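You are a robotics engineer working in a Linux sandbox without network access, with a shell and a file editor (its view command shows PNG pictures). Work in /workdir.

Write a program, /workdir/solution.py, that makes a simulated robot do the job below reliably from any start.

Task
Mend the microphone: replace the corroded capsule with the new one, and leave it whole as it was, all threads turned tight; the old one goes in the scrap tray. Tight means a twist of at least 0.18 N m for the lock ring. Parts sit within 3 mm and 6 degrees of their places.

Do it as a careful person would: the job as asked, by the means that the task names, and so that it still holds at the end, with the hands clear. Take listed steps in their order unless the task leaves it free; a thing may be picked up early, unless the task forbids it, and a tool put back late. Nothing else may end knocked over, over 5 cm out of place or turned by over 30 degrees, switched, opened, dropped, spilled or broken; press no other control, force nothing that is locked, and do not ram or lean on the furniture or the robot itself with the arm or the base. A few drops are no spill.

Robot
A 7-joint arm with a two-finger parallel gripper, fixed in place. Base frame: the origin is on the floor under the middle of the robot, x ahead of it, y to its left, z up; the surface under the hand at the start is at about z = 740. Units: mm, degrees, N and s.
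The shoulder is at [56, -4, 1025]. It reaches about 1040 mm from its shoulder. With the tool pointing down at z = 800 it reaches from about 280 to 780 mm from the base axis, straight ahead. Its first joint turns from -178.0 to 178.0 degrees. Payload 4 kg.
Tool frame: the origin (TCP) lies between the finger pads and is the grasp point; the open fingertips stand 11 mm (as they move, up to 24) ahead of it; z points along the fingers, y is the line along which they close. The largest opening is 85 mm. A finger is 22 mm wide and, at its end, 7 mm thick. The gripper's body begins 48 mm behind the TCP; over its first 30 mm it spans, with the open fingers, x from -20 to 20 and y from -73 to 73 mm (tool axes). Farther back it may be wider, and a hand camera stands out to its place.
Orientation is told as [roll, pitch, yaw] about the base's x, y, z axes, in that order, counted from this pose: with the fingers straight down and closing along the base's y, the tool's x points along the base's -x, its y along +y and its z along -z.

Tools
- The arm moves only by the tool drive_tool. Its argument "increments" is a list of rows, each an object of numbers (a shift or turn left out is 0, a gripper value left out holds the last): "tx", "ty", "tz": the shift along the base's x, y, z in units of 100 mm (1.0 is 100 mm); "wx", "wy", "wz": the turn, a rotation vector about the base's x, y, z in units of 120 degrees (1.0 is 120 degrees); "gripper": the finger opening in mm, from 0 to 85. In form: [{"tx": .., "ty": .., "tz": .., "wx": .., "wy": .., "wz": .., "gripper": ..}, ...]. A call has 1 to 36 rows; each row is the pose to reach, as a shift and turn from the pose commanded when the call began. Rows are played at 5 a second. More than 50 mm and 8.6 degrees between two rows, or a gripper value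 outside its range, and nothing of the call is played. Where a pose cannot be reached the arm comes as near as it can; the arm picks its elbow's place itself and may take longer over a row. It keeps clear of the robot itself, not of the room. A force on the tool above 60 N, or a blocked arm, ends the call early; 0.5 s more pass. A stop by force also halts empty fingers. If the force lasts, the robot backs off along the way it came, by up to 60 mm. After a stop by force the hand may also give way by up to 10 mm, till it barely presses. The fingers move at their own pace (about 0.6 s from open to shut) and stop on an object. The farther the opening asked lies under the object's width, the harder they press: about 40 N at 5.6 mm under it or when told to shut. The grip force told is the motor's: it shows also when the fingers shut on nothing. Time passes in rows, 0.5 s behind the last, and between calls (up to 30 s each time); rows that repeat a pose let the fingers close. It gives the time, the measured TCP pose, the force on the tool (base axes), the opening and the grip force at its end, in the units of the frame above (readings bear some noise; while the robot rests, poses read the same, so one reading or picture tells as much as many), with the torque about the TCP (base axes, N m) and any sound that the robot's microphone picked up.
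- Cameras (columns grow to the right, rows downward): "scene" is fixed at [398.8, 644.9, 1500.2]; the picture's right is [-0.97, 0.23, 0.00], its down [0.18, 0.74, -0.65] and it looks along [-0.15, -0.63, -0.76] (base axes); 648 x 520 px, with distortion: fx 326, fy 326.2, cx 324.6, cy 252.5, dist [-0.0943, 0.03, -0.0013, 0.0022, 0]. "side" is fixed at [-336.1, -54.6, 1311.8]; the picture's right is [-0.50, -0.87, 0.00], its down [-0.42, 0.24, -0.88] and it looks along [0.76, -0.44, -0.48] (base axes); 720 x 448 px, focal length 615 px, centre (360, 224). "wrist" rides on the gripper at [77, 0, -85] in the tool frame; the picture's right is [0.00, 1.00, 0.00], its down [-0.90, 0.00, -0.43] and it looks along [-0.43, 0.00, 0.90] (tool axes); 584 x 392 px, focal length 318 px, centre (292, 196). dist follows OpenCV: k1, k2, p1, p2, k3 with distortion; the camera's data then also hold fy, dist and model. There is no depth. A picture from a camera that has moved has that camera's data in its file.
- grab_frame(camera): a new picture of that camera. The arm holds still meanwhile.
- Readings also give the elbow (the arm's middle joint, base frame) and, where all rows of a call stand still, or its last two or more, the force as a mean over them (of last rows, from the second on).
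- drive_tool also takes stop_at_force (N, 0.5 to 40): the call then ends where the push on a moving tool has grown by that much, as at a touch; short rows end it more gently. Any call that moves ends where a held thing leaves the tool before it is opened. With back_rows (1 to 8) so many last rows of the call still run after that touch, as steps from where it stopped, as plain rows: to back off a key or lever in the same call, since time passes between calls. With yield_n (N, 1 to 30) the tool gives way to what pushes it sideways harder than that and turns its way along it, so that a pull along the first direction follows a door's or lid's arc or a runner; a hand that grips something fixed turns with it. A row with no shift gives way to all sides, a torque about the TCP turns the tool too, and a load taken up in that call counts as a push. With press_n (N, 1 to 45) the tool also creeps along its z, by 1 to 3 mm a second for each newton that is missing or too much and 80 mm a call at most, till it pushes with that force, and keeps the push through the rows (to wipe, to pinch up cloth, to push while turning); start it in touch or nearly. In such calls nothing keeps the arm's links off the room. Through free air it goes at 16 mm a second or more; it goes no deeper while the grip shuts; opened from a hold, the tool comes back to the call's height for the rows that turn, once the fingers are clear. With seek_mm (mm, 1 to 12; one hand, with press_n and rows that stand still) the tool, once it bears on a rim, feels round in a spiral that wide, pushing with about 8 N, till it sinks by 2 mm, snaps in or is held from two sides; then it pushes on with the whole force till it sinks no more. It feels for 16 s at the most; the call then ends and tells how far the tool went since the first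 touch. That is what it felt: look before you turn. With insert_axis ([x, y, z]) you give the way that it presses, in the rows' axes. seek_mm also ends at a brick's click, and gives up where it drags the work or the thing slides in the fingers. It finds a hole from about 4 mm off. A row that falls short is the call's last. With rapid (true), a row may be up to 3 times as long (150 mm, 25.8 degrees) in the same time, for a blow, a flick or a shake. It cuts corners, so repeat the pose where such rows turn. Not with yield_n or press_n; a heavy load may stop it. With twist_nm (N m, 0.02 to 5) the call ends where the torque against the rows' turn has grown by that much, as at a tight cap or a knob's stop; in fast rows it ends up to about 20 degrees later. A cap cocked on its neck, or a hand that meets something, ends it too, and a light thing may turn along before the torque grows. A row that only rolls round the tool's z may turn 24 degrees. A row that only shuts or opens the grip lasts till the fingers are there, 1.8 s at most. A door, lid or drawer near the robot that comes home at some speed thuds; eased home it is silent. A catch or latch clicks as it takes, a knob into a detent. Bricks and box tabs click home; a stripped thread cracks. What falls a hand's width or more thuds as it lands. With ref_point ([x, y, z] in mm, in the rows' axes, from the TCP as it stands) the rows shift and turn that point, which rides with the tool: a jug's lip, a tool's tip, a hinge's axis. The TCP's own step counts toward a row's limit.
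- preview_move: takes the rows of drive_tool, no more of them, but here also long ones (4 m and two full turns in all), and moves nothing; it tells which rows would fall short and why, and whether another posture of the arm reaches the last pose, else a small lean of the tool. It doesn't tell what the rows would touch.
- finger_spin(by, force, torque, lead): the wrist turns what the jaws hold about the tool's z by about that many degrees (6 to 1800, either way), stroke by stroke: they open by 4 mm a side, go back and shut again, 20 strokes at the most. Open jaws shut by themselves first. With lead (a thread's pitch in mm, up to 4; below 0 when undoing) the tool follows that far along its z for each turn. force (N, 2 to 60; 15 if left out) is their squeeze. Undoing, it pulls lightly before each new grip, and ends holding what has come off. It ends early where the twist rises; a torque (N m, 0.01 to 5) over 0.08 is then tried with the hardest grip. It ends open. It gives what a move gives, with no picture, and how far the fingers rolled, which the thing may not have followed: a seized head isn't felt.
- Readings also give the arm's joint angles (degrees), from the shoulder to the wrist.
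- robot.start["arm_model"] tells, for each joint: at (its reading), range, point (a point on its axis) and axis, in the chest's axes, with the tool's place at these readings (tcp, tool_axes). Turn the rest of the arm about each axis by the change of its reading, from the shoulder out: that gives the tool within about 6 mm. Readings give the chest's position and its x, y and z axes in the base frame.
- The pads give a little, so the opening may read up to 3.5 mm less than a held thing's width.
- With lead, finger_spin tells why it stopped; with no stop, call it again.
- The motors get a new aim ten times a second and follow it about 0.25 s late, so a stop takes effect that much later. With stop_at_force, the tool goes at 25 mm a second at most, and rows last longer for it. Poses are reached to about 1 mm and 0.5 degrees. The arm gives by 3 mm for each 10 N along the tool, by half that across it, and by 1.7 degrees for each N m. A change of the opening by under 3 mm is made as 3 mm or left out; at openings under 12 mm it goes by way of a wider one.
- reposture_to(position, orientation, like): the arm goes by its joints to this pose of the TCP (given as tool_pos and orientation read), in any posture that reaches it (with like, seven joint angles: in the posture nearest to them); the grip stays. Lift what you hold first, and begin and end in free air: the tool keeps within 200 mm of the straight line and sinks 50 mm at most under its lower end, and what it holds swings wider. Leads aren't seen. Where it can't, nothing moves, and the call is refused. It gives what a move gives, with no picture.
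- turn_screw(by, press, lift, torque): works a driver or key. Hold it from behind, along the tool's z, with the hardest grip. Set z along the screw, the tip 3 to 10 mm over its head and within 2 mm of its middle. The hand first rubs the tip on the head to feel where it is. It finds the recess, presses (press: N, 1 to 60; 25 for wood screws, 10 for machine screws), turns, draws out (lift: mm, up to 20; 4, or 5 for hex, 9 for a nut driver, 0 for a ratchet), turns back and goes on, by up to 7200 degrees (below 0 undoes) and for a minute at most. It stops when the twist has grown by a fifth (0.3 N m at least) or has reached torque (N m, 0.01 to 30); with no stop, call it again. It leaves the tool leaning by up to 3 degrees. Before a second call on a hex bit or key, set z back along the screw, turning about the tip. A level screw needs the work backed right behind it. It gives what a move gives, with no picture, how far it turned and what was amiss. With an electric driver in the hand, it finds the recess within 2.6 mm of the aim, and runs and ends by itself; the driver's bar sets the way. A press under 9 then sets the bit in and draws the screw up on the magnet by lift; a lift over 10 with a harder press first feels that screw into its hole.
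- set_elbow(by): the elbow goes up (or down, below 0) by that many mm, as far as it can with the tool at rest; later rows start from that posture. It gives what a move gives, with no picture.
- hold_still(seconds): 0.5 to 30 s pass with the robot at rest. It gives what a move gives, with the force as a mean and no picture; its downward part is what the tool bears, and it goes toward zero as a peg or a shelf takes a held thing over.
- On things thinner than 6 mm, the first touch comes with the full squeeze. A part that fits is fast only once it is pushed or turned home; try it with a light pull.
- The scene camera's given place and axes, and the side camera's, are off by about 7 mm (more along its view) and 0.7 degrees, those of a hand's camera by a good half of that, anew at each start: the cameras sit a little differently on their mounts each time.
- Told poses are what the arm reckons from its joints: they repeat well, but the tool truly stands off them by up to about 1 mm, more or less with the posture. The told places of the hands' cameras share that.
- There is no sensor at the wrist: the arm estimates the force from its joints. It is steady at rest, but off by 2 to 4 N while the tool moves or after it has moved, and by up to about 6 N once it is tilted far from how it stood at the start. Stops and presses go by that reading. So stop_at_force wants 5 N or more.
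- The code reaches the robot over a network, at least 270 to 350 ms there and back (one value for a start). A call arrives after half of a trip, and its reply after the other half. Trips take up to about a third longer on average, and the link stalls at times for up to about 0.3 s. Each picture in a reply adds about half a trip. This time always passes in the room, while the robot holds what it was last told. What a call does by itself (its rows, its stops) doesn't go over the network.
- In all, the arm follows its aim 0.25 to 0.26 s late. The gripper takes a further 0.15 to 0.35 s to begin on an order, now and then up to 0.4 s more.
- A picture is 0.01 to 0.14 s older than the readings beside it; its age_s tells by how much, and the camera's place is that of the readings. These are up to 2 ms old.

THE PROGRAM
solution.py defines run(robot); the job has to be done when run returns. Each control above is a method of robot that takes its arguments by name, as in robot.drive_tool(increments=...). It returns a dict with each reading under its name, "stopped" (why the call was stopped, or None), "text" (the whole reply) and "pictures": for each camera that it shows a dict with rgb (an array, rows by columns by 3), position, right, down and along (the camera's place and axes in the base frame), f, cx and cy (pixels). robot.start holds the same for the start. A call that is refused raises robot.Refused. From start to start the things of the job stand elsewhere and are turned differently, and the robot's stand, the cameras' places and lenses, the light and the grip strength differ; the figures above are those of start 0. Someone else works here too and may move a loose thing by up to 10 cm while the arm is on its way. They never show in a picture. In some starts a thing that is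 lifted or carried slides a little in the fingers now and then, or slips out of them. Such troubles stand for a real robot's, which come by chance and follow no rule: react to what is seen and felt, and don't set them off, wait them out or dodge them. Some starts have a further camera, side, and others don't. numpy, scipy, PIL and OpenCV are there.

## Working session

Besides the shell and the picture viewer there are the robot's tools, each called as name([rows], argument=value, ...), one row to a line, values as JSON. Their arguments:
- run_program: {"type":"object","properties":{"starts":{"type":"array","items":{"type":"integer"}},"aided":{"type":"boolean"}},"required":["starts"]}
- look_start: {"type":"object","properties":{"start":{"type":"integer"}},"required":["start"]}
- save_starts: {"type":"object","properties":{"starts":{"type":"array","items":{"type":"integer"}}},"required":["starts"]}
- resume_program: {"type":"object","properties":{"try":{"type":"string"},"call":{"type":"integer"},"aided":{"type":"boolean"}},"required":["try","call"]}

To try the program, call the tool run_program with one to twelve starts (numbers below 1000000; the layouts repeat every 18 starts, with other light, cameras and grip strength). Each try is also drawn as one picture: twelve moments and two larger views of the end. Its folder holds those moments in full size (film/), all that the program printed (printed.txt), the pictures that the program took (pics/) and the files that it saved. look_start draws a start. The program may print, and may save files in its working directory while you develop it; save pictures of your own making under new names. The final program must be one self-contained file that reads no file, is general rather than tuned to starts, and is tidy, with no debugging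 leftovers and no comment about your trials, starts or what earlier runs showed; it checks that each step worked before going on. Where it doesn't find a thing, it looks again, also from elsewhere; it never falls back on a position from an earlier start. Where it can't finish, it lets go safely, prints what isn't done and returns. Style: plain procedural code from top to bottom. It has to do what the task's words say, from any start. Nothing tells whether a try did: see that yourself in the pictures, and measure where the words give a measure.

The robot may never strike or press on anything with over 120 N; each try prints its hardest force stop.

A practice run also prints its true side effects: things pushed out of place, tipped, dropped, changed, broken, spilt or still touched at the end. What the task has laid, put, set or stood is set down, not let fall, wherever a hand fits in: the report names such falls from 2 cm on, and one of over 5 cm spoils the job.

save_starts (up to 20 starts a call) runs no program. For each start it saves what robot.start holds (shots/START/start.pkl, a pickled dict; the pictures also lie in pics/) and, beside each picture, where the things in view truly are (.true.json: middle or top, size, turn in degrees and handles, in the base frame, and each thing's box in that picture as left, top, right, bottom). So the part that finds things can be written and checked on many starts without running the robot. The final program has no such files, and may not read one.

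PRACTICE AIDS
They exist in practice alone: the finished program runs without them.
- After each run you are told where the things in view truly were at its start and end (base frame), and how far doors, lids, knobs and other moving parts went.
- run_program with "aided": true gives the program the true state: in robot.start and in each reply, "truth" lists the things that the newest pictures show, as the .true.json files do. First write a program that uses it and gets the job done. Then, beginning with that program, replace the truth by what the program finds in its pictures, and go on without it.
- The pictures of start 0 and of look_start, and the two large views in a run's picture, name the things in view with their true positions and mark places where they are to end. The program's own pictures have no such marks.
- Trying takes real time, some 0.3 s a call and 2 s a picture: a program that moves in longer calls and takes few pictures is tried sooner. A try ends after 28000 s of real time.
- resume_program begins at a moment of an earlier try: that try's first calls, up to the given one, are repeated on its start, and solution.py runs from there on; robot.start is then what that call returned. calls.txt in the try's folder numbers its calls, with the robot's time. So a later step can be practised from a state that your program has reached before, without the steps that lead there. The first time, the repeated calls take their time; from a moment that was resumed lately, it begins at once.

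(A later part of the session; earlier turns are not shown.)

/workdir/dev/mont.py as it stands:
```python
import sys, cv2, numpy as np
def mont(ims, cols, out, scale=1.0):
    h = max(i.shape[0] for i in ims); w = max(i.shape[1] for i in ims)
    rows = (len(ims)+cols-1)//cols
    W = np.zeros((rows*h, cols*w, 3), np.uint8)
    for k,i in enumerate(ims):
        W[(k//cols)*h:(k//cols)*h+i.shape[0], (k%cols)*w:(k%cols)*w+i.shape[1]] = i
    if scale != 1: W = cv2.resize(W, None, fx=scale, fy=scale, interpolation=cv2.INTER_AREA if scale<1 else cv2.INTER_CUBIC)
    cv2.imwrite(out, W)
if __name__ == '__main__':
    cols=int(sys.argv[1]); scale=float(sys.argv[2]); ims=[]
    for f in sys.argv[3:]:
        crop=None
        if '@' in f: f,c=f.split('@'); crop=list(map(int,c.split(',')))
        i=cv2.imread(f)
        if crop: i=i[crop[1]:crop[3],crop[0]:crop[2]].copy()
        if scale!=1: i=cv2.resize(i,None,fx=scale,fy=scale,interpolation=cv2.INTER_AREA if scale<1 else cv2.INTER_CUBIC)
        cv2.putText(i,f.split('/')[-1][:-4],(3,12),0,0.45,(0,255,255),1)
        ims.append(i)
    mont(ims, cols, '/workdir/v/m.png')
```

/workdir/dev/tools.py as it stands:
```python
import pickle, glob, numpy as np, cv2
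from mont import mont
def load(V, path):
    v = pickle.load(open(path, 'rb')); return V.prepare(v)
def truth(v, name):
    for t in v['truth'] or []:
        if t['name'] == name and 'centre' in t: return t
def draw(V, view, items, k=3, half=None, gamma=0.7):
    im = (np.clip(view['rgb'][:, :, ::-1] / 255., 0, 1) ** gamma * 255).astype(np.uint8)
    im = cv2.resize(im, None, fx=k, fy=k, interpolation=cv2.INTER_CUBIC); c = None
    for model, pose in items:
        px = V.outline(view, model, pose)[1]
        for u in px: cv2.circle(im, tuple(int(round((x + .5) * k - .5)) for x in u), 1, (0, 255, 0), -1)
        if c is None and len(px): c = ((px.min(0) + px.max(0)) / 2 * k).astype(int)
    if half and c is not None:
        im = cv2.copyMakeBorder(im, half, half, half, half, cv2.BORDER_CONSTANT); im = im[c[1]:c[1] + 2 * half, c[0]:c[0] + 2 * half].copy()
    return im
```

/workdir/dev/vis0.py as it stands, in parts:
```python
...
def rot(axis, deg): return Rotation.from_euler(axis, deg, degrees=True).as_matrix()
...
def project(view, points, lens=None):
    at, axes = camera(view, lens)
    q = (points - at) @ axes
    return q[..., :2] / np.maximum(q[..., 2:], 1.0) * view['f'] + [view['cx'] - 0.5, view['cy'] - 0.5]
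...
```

```bash
cd /workdir && cat dev/e7.py dev/e8.py dev/e9.py dev/e6.py; cat dev/t1.py dev/hand.py
```

```text
def uv(a): return np.array([np.cos(np.radians(a)), np.sin(np.radians(a)), 0])
def run(robot):
    begin(robot)
    mic = np.array([226., -388, 0])
    disc = np.array([146.6, -490.9, 749.0]); off = np.array([-6.5, 0, 17.5])
    R = down(-1, 55); p = disc - R @ off
    move(p + [0, 0, 80], R, g=45, tag='above'); snap('k0')
    move(p + [0, 0, 20]); snap('k1'); move(p, stop_at_force=8, tag='down'); snap('k2'); snap('k2s', 'side')
    grip(0, tag='grip'); tr(snap('k3'), 'capsule')
    move(p + [0, 0, 130]); tr(snap('k4'), 'capsule')
    move(S['p'] + [-60, 0, 20], down(80, 0), tag='turn')
    R = down(80, -45); p = np.array([48, -558, 782.]) - R @ off
    move(p + [0, 0, 60], R, tag='over'); tr(snap('k5'), 'capsule')
    move(p + [0, 0, 15], R, tag='over'); tr(snap('k6'), 'capsule'); snap('k6s', 'side')
    move(p + [0, 0, -4], R, stop_at_force=6, tag='set'); tr(snap('k7'), 'capsule', 'capsule holder')
    grip(50); tr(snap('k8'), 'capsule')
    move(S['p'] + [0, 0, 80]); move([48, -558, 880], down(-10), tag='up')
    p, R = view([48, -558, 790], -10, 130); move(p, R);  tr(snap('k9'), 'capsule')
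def run(robot):
    begin(robot)
    mic = np.array([226., -388, 0])
    h = np.array([48, -558.6, 0])
    move(h + [0, 0, 830], down(-9), g=30); move(h + [0, 0, 792], stop_at_force=10, tag='down'); snap('i0')
    grip(0, tag='grip'); move(h + [0, 0, 900]); tr(snap('i1'), 'capsule')
    move(mic + [0, 0, 900], down(15)); move(mic + [0, 0, 874], tag='over'); tr(snap('i2'), 'capsule')
    move(mic + [0, 0, 855], stop_at_force=8, tag='in'); tr(snap('i3'), 'capsule')
    r = move(hold=6, press_n=25, tag='press'); tr(snap('i4'), 'capsule')
    r = move(S['p'] + [0, 0, 2], hold=3, tag='pull'); r = move(S['p'] + [0, 0, 2], hold=3, tag='pull'); tr(snap('i4'), 'capsule')
    move(S['p'] + [0, 0, -2]); grip(40); move(mic + [0, 0, 950], g=70)
    b = np.array([100, -361, 0.])
    move(b + [0, 0, 950], down(-60)); move(b + [0, 0, 786], tag='basket'); grip(0, tag='grip'); move(b + [0, 0, 930]); move(mic + [0, 0, 930]); tr(snap('i5'), 'mesh basket')
    move(mic + [0, 0, 885]); snap('i6'); move(mic + [0, 0, 860], stop_at_force=8, tag='in'); tr(snap('i7'), 'mesh basket')
    grip(75); move(mic + [0, 0, 950])
    b = np.array([301, -449, 0.])
    move(b + [0, 0, 950]); move(b + [0, 0, 764], tag='ring'); grip(0, tag='grip'); move(b + [0, 0, 920]); move(mic + [0, 0, 920]); tr(snap('i8'), 'lock ring')
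    move(mic + [0, 0, 830], stop_at_force=8, tag='in'); tr(snap('i9'), 'lock ring')
    for k in range(6):
        r = robot.finger_spin(by=540, force=20, lead=1, torque=0.25); sync(r); brief('spin', r)
        q = snap('j%d' % k); tr(q, 'lock ring', 'studio microphone', 'mesh basket')
        if r['stopped']: break
def run(robot):
    begin(robot)
    snap('a')
    def rep(r):
        a, b = thing(r, 'lock ring'), thing(r, 'studio microphone')
        print('yaw', r['orientation'][2], 'M', r['moment'], 'Fz', r['ft_force'][2], 'ring', a['yaw'], a['centre'][2], 'mic', b['yaw'], b['centre'], [l for l in r['text'].split('\n') if 'heard' in l], r['stopped'])
    rep(move(R=rz(120) @ S['R']))
    rep(move(R=rz(-10) @ S['R']))
    rep(move(R=rz(-3) @ S['R'], hold=2))
    rep(grip(0))
    for k in range(5):
        rep(move(R=rz(4) @ S['R'], hold=2))
    for k in range(24):
        rep(move(R=rz(-3) @ S['R'], hold=2))
    rep(grip(72))
    rep(move(R=rz(-3) @ S['R'], hold=2))
    rep(snap('b') and S['r'])
def uv(a): return np.array([np.cos(np.radians(a)), np.sin(np.radians(a)), 0])
def run(robot):
    begin(robot)
    mic = np.array([226., -388, 0])
    move(S['p'] + [0, 0, 90]); move([170, -490, 930], down(-30)); move([170, -490, 775])
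    for g in (85, 58, 42, 33, 24, 12):
        grip(g); move([170, -490, 745], stop_at_force=8, tag='touch%d' % g); snap('t%d' % g); move([170, -490, 772])
    move([170, -490, 850]); grip(34)
    c = np.array([103, -546, 0.]) + 14.5 * uv(70)
    move(c + [0, 0, 850], down(70)); move(c + [0, 0, 790]); move(c + [0, 0, 767], stop_at_force=8, tag='down')
    grip(15, tag='grip'); tr(snap('n0'), 'capsule', 'capsule holder')
    move(c + [0, 0, 810]); tr(snap('n1'), 'capsule', 'capsule holder')
    move([170, -490, 810], down(0)); move([170, -490, 767], step=10); grip(40); move([170, -490, 850]); tr(snap('n2'), 'capsule')
import vis0 as V, numpy as np, time
from vis0 import *
from tools import *
RED=(1,-.5,-.5); DARK=(.5,0,-1)
def mic(hb=8, rt=20, zt=140): return [(lathe((65,0),(65,hb)),DARK),(lathe((25,hb),(25,72)),None),(lathe((29,72),(29,88)),None),(lathe((29,94),(29,zt),(rt,151)),RED)]
ims=[]
for s in (1,2,3,4,5,6,7,8,11):
    vs=[load(V,f'/workdir/runs/011_start{s}/x_m{k}.pkl') for k in range(6)]
    t=truth(vs[0],'studio microphone'); V.state['lens']=np.zeros(6); t0=time.time()
    pose,q=fit(vs,mic(),np.r_[t['centre'][:2],740,0,0,0],[10,10,0,0,0,0],[4,4,4,.5,.5,.5],reaches=(14,8,4,2.5,2.5))
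    print(s,t['centre'][:2],pose[:2].round(2),round(q,2),V.state['lens'].round(2),np.std(V.state['miss']).round(2),round(time.time()-t0,1))
    if s in(1,11): ims+=[draw(V,vs[k],[(mic(),pose)],2,230) for k in (0,1,5)]
mont(ims,3,'/workdir/v/m.png')
v=pickle.load(open('/workdir/runs/011_start4/x_c0.pkl','rb'))
for t in v['truth']:
    if 'mailer' not in t['name']: print(t)
import pickle, numpy as np, cv2, sys, itertools
sys.path.insert(0,'/workdir/dev')
from lib0 import *
from mont import mont
def proj(c,P):
    d=P-c['position']; z=d@c['along']; return np.c_[c['cx']+c['f']*(d@c['right'])/z, c['cy']+c['f']*(d@c['down'])/z]
boxes=[((-20,20),(-73,73),(-78,-48)),((55,100),(-18,18),(-115,-75)),((-80,-40),(-20,20),(-150,-100)),((30,90),(-48,48),(-180,-140)),((-45,45),(-45,45),(-310,-78))]
ims=[]
items=[]
for i in (12,0,15,16):
    s=pickle.load(open(f'/workdir/shots/{i}/start.pkl','rb')); items.append((s['pictures']['side'],pose_of(s)))
for f in ('008_start0/x_k6s','008_start0/x_k2s','004_start0/x_r1s','003_start0/x_m1s'):
    c=pickle.load(open(f'/workdir/runs/{f}.pkl','rb')); items.append((c,c['tool']))
for c,(p,R) in items:
    im=np.clip((c['rgb'][:,:,::-1]/255.)**0.55*255,0,255).astype(np.uint8)
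    k=2; im=cv2.resize(im,None,fx=k,fy=k,interpolation=cv2.INTER_CUBIC)
    for b,col in zip(boxes,[(0,255,0),(0,0,255),(255,0,0),(0,255,255),(255,0,255)]):
        V=np.array(list(itertools.product(*b)),float); q=(proj(c,p+V@R.T)*k).astype(int)
        for a in range(8):
            for m in (1,2,4):
                if not a&m: cv2.line(im,tuple(map(int,q[a])),tuple(map(int,q[a|m])),col,1)
    m=(proj(c,(p+R@np.array([0,0,-90.]))[None])[0]*k).astype(int)
    im=cv2.copyMakeBorder(im,300,300,300,300,cv2.BORDER_CONSTANT); ims.append(im[m[1]+100:m[1]+500,m[0]+100:m[0]+500])
mont(ims,4,'/workdir/v/m.png')
```

```bash
cd /workdir && python - <<'E'
import json,glob,numpy as np
for s in range(18):
    T={}
    for f in glob.glob(f'shots/{s}/pics/*.true.json'):
        d=json.load(open(f))
        L=d if isinstance(d,list) else [t for v in d.values() if isinstance(v,list) for t in v]
        for t in L:
            if isinstance(t,dict) and 'centre' in t: T[t['name']]=t
    def c(n):
        t=T.get(n); return '%s y%d t%s'%([int(x) for x in t['centre']],t['yaw'],t.get('tilt')) if t else None
    print(s,'mic',c('studio microphone'),'| cap',c('capsule'),'| hold',c('capsule holder'),'| tray',c('scrap tray'))
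E
python dev/mont.py 3 0.9 runs/008_start0/x_k{0,2,3,5,7,9}.png runs/009_start0/x_i{0,1,2}.png
```

```text
0 mic [226, -388, 783] y-167 t0 | cap [103, -546, 750] y-20 t100 | hold None | tray [375, -535, 751] y180 t0
1 mic [385, -309, 783] y-139 t0 | cap [275, -491, 750] y-58 t100 | hold [350, -463, 749] y-135 t0 | tray None
2 mic [107, -651, 783] y163 t0 | cap [164, -522, 750] y-143 t100 | hold None | tray None
3 mic [193, -520, 783] y-178 t0 | cap [48, -685, 753] y13 t107 | hold [55, -629, 749] y-155 t0 | tray [375, -635, 751] y180 t0
4 mic [439, -397, 783] y-134 t0 | cap [352, -570, 750] y-104 t100 | hold [421, -534, 749] y-135 t0 | tray [643, -325, 751] y-135 t0
5 mic [417, -305, 783] y-132 t0 | cap [305, -494, 750] y41 t100 | hold None | tray [537, -219, 751] y-135 t0
6 mic [530, -377, 783] y-159 t0 | cap [407, -566, 750] y-132 t100 | hold None | tray None
7 mic [517, -248, 783] y-145 t0 | cap [361, -395, 750] y-48 t100 | hold [456, -357, 749] y-135 t0 | tray None
8 mic [159, -611, 783] y-172 t0 | cap [17, -761, 750] y24 t100 | hold None | tray [325, -685, 751] y180 t0
9 mic [282, -474, 783] y177 t0 | cap [273, -638, 750] y-54 t100 | hold [120, -575, 749] y-180 t0 | tray [425, -585, 751] y180 t0
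10 mic [246, -548, 783] y-174 t0 | cap [165, -444, 750] y-5 t100 | hold [120, -525, 749] y-180 t0 | tray None
11 mic [476, -290, 783] y-133 t0 | cap [314, -395, 750] y-143 t100 | hold [311, -327, 749] y-140 t0 | tray [643, -184, 751] y-135 t0
12 mic [125, -526, 783] y177 t0 | cap [78, -668, 750] y-119 t100 | hold None | tray None
13 mic [438, -289, 783] y-142 t0 | cap [359, -468, 750] y-109 t100 | hold [350, -393, 749] y-135 t0 | tray None
14 mic [175, -571, 783] y-163 t0 | cap [183, -447, 750] y112 t100 | hold [20, -575, 749] y-180 t0 | tray None
15 mic [214, -605, 783] y-170 t0 | cap [191, -444, 750] y71 t100 | hold None | tray None
16 mic [144, -447, 783] y177 t0 | cap [174, -595, 750] y129 t100 | hold [-30, -575, 749] y-180 t0 | tray [275, -585, 751] y180 t0
17 mic [216, -597, 783] y-168 t0 | cap [101, -626, 750] y8 t100 | hold None | tray None
```

View /workdir/v/m.png

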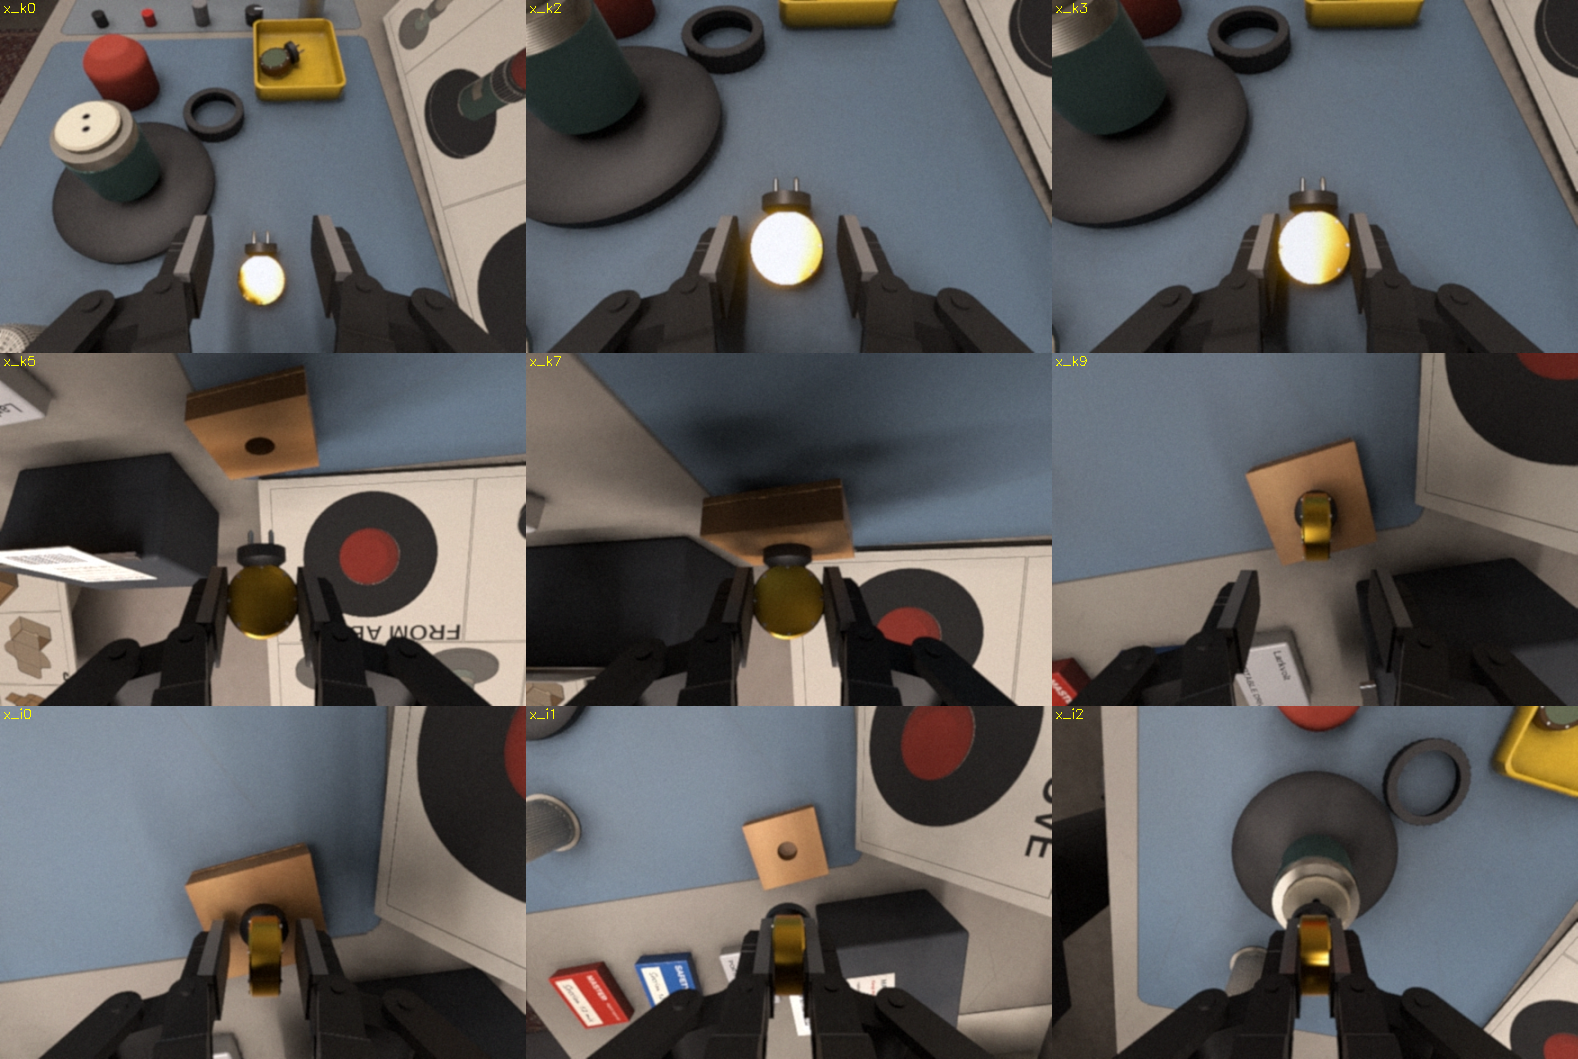

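```bash
cd /workdir/dev && cat > t3.py <<'E'
import vis0 as V, numpy as np
from vis0 import *
from tools import *
def col(v,p,r=2):
    u=project(v,np.array(p,float)).round().astype(int)
    if not(5<u[0]<578 and 5<u[1]<386) or v['hidden'][u[1],u[0]]: return None
    return np.median(v['rgb'][u[1]-r:u[1]+r+1,u[0]-r:u[0]+r+1].reshape(-1,3),0).astype(int)
for s in (1,2,3,4,5,6,7,8,11):
  for n in ('s1','s2'):
    v=load(V,f'/workdir/runs/011_start{s}/x_{n}.pkl')
    m=truth(v,'studio microphone'); h=truth(v,'capsule holder'); t=truth(v,'scrap tray'); c=truth(v,'capsule')
    o=[]
    m=np.array(m['centre']); b=-90 if s in(2,3,8) else -45; B=rot('z',b)[:,0]
    o.append(('mat',col(v,m*[1,1,0]+[0,0,740]+90*B)))
    o.append(('base',col(v,m*[1,1,0]+[0,0,750]+50*B)))
    o.append(('foam',col(v,m*[1,1,0]+[0,0,891])))
    if h: o.append(('wood',col(v,np.array(h['centre'])+[0,0,9]+18*B)))
    if t: o.append(('tray',col(v,np.array(t['centre'])*[1,1,0]+[0,0,744])))
    if c: o.append(('gold',col(v,np.array(c['centre'])+[0,0,5]-9*rot('z',c['yaw']+90)[:,0])))
    print(s,n,' '.join(f'{a}{b}' for a,b in o))
E
python t3.py; python - <<'E'
import pickle
s=pickle.load(open('/workdir/shots/0/start.pkl','rb'))
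print(s.keys()); print(s['arm_model'])
E
cd /workdir; python dev/mont.py 3 1 runs/011_start{8,7,11}/x_{s1,c_hi,c1}.png
```

```text
1 s1 mat[120 139 149] base[53 51 48] foam[210  91  72] wood[186 143  98] gold[170 130  36]
1 s2 mat[116 132 142] base[51 50 47] foam[198  87  68] tray[197 160  64] gold[95 65 13]
2 s1 mat[136 120 103] base[51 46 42] foam[217  88  65] wood[193 137  88] gold[169 116  28]
2 s2 mat[118 105  90] base[45 41 36] foam[192  77  57] tray[212 163  62] gold[254 203  67]
3 s1 mat[107 116 120] base[53 48 45] foam[193  80  60] wood[169 124  81] gold[147 102  20]
3 s2 mat[111 122 127] base[54 49 45] foam[190  79  60] tray[207 160  61] gold[121  81  17]
4 s1 mat[114 126 133] base[56 52 47] foam[190  77  58] wood[184 133  84] gold[248 246 210]
4 s2 mat[105 117 123] base[51 47 42] foam[176  73  54] tray[200 157  55] gold[121  85  18]
5 s1 mat[85 93 96] base[42 39 35] foam[170  71  53] wood[176 133  91] tray[210 168  48] gold[106  73  13]
5 s2 mat[ 98 108 112] base[45 42 37] foam[189  80  59] tray[192 154  61] gold[45 32  4]
6 s1 mat[101 115 127] base[49 47 45] foam[180  77  61] wood[178 129  85] gold[255 255 247]
6 s2 mat[100 116 126] base[48 46 44] foam[184  78  62] tray[199 157  55] gold[184 139  39]
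7 s1 mat[103 113 125] base[52 48 46] foam[183  76  60] wood[177 131  94] gold[145 104  28]
7 s2 mat[119 133 147] base[58 53 51] foam[202  83  67] tray[242 191  80] gold[99 68 13]
8 s1 mat[106 122 131] base[50 47 44] foam[190  79  61] wood[166 122  81] gold[126  90  21]
8 s2 mat[ 98 112 122] base[61 30 23] foam[183  76  58] tray[203 162  54] gold[115  79  20]
11 s1 mat[116 131 139] base[57 54 50] foam[213  90  69] wood[231 178 127] gold[222 166  44]
11 s2 mat[116 132 138] base[53 49 45] foam[198  85  65] tray[208 167  64] gold[118  85  19]
dict_keys(['stopped', 'text', 'time_s', 'tool_pos', 'orientation', 'ft_force', 'moment', 'finger_gap', 'finger_force', 'joint angles', 'elbow', 'chest position', 'chest axes', 'pictures', 'arm_model'])
{'at': [-46.17, 15.88, 0.22, 90.8, -0.06, 73.39, -133.57], 'range': [[-175.0, 175.0], [-126.0, 126.0], [-175.0, 175.0], [2.0, 145.0], [-175.0, 175.0], [-117.0, 117.0], [-175.0, 175.0]], 'point': [[60.0, 0.0, -128.4], [56.1, -3.7, 0.0], [91.4, -49.7, 202.3], [135.9, -86.8, 404.7], [278.2, -227.0, 344.8], [348.3, -300.4, 314.4], [348.3, -300.1, 147.0]], 'axis': [[0.0, 0.0, 1.0], [0.7214, 0.6925, 0.0], [-0.1895, 0.1974, -0.9618], [0.724, 0.6898, -0.0011], [-0.6606, 0.6937, 0.2871], [0.7242, 0.6896, 0.0], [0.0008, -0.0009, 1.0]], 'slides': [False, False, False, False, False, False, False], 'tcp': [348.2, -300.0, 4.9], 'tool_axes': [[-1.0, -0.0004, 0.0008], [-0.0004, 1.0, 0.0009], [-0.0008, 0.0009, -1.0]]}
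```

View /workdir/v/m.png

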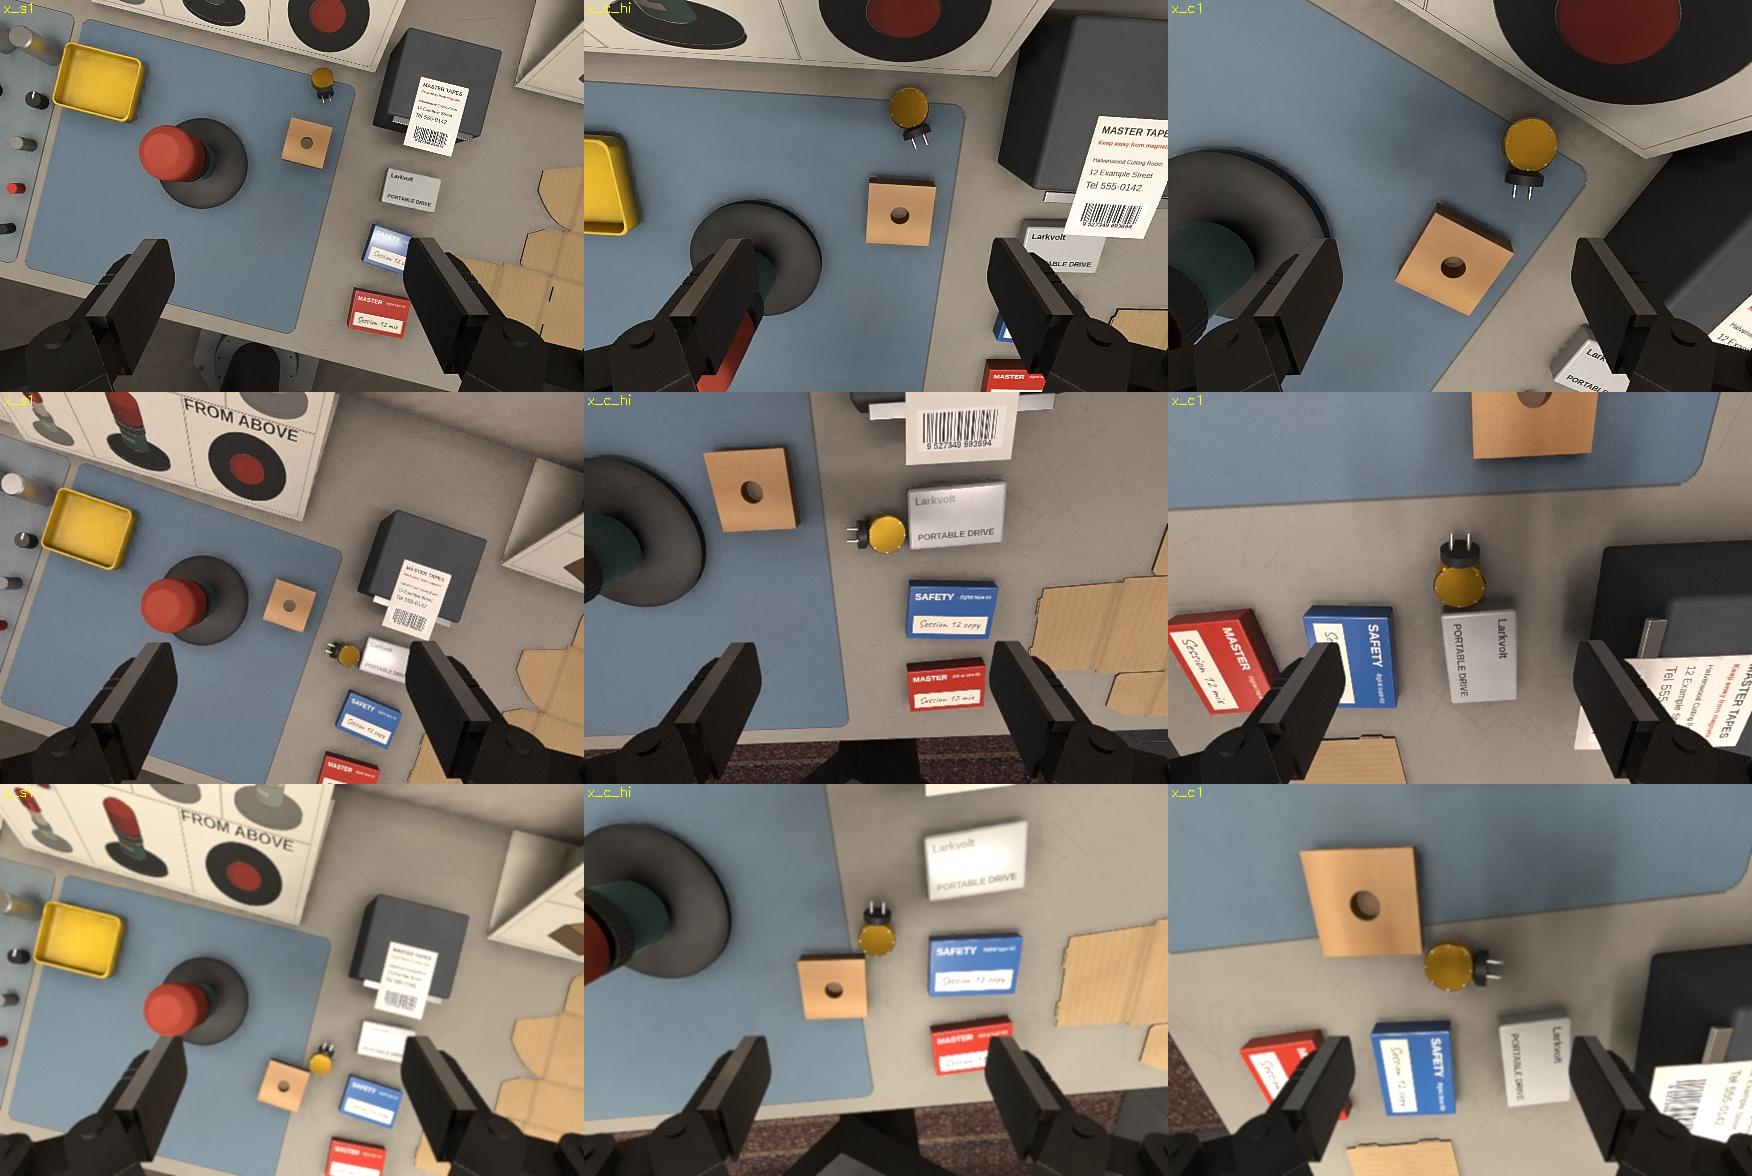

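```bash
cd /workdir; ls runs/00[3-9]_start0/x_*.png runs/010_start0/x_*.png | tr '\n' ' ' | sed 's/runs\///g; s/_start0\/x_/:/g; s/.png//g'; python dev/mont.py 3 1 runs/003_start0/x_m{0,1,2}.png runs/005_start0/x_{c0,c2,b1}.png runs/006_start0/x_{s0,s2,o3}.png runs/009_start0/x_i{5,8,9}.png
```

```text
003:f0 003:f1 003:f1s 003:f2 003:f2s 003:f3 003:m1 003:m1s 003:m2 004:r0 004:r0s 004:r1 004:r1s 004:r2_0 004:r2_1 004:r2_2 004:r2_3 004:r2_4 004:r2_5 004:r2_6 005:b0 005:b1 005:b2 005:c0 005:c1 005:c2 005:c3 005:r3 005:r4 006:c4 006:o0 006:o1 006:o2 006:o3 006:o4 006:o5 006:s0 006:s1 006:s2 006:s3 007:n0 007:n1 007:n2 007:t12 007:t24 007:t33 007:t42 007:t58 007:t85 008:k0 008:k1 008:k2 008:k2s 008:k3 008:k4 008:k5 008:k6 008:k6s 008:k7 008:k8 008:k9 009:i0 009:i1 009:i2 009:i3 009:i4 009:i5 009:i6 009:i7 009:i8 009:i9 009:j0 009:j1 009:j2 010:a 010:b [ WARN:0@0.007] global loadsave.cpp:275 findDecoder imread_('runs/003_start0/x_m0.png'): can't open/read file: check file path/integrity
Traceback (most recent call last):
  File "/workdir/dev/mont.py", line 20, in <module>
    mont(ims, cols, '/workdir/v/m.png')
    ~~~~^^^^^^^^^^^^^^^^^^^^^^^^^^^^^^^
  File "/workdir/dev/mont.py", line 3, in mont
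    h = max(i.shape[0] for i in ims); w = max(i.shape[1] for i in ims)
  File "/workdir/dev/mont.py", line 3, in <genexpr>
    h = max(i.shape[0] for i in ims); w = max(i.shape[1] for i in ims)
            ^^^^^^^
AttributeError: 'NoneType' object has no attribute 'shape'
```

View /workdir/v/m.png

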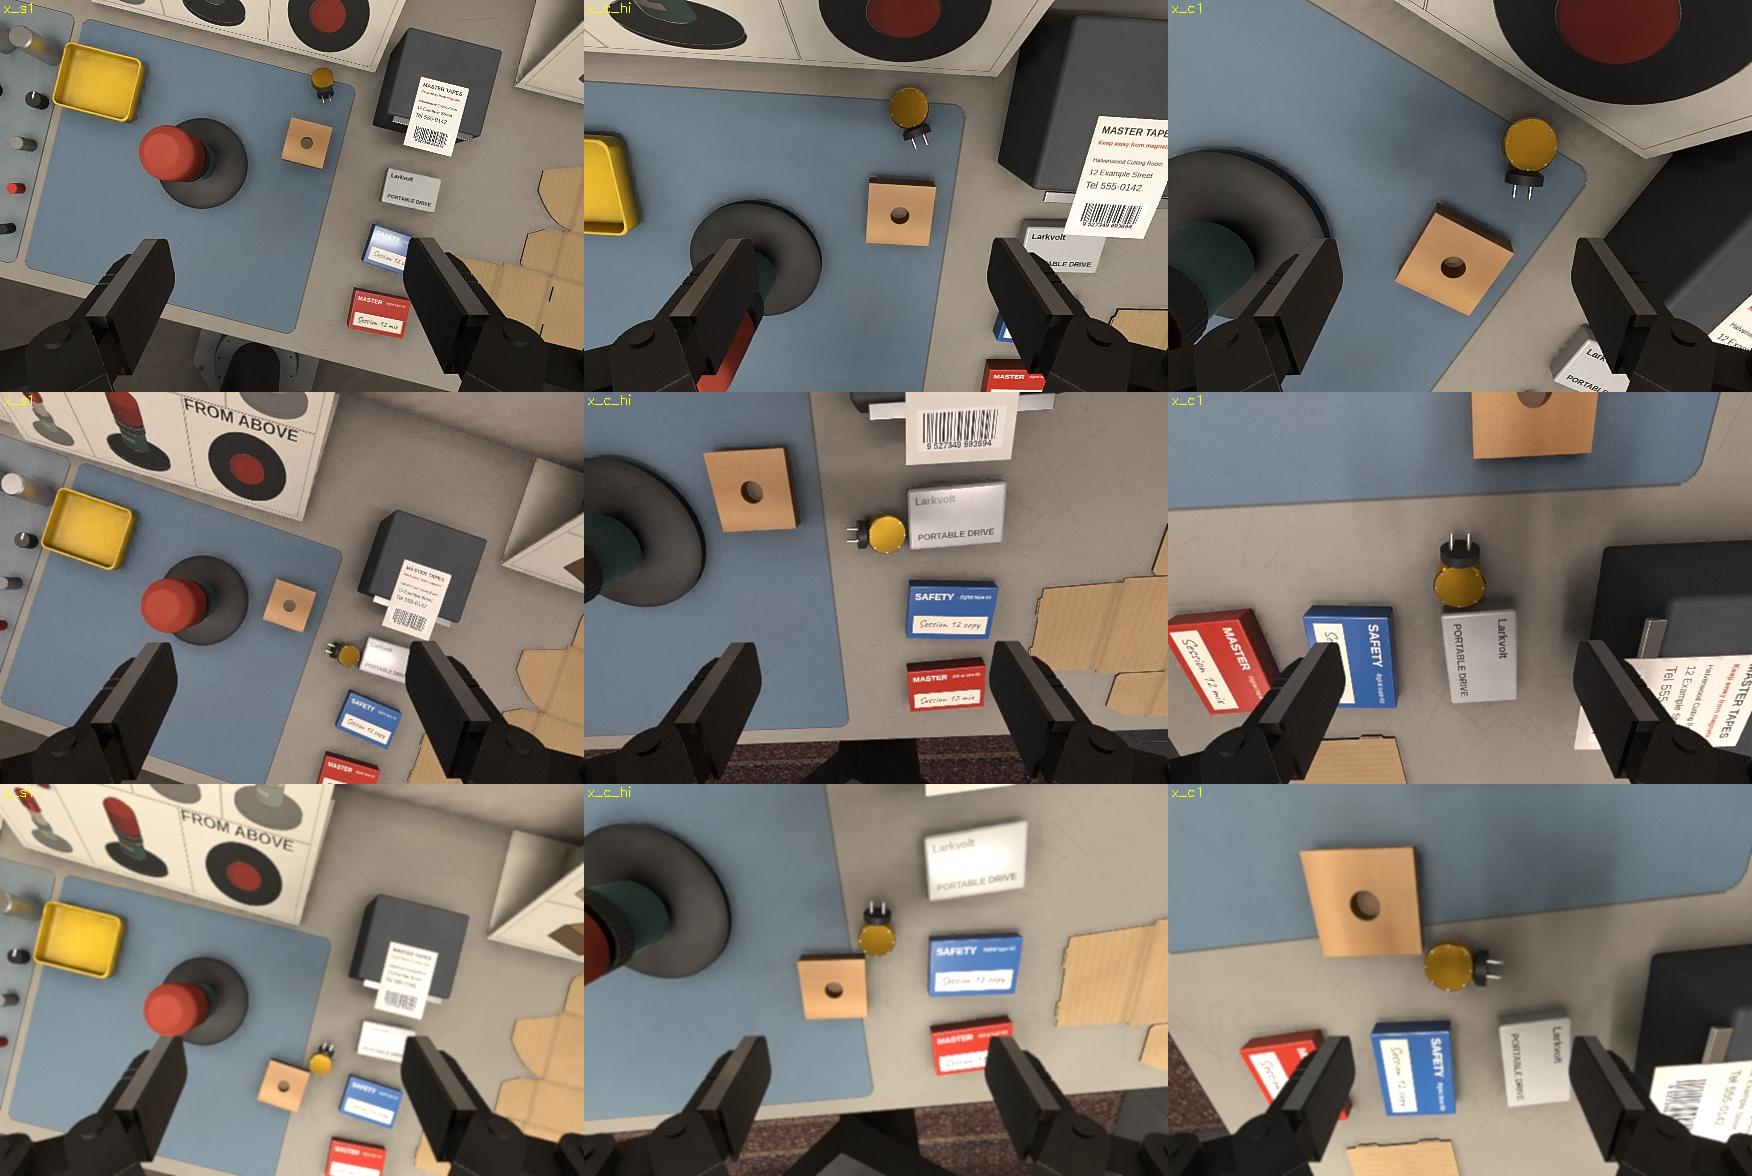

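```bash
cd /workdir; python dev/mont.py 3 1 runs/003_start0/x_{f2,m1,m2}.png runs/005_start0/x_{c0,c2,b1}.png runs/006_start0/x_{s0,s2,o3}.png runs/009_start0/x_i{5,8,9}.png
```

```text
(no output)
```

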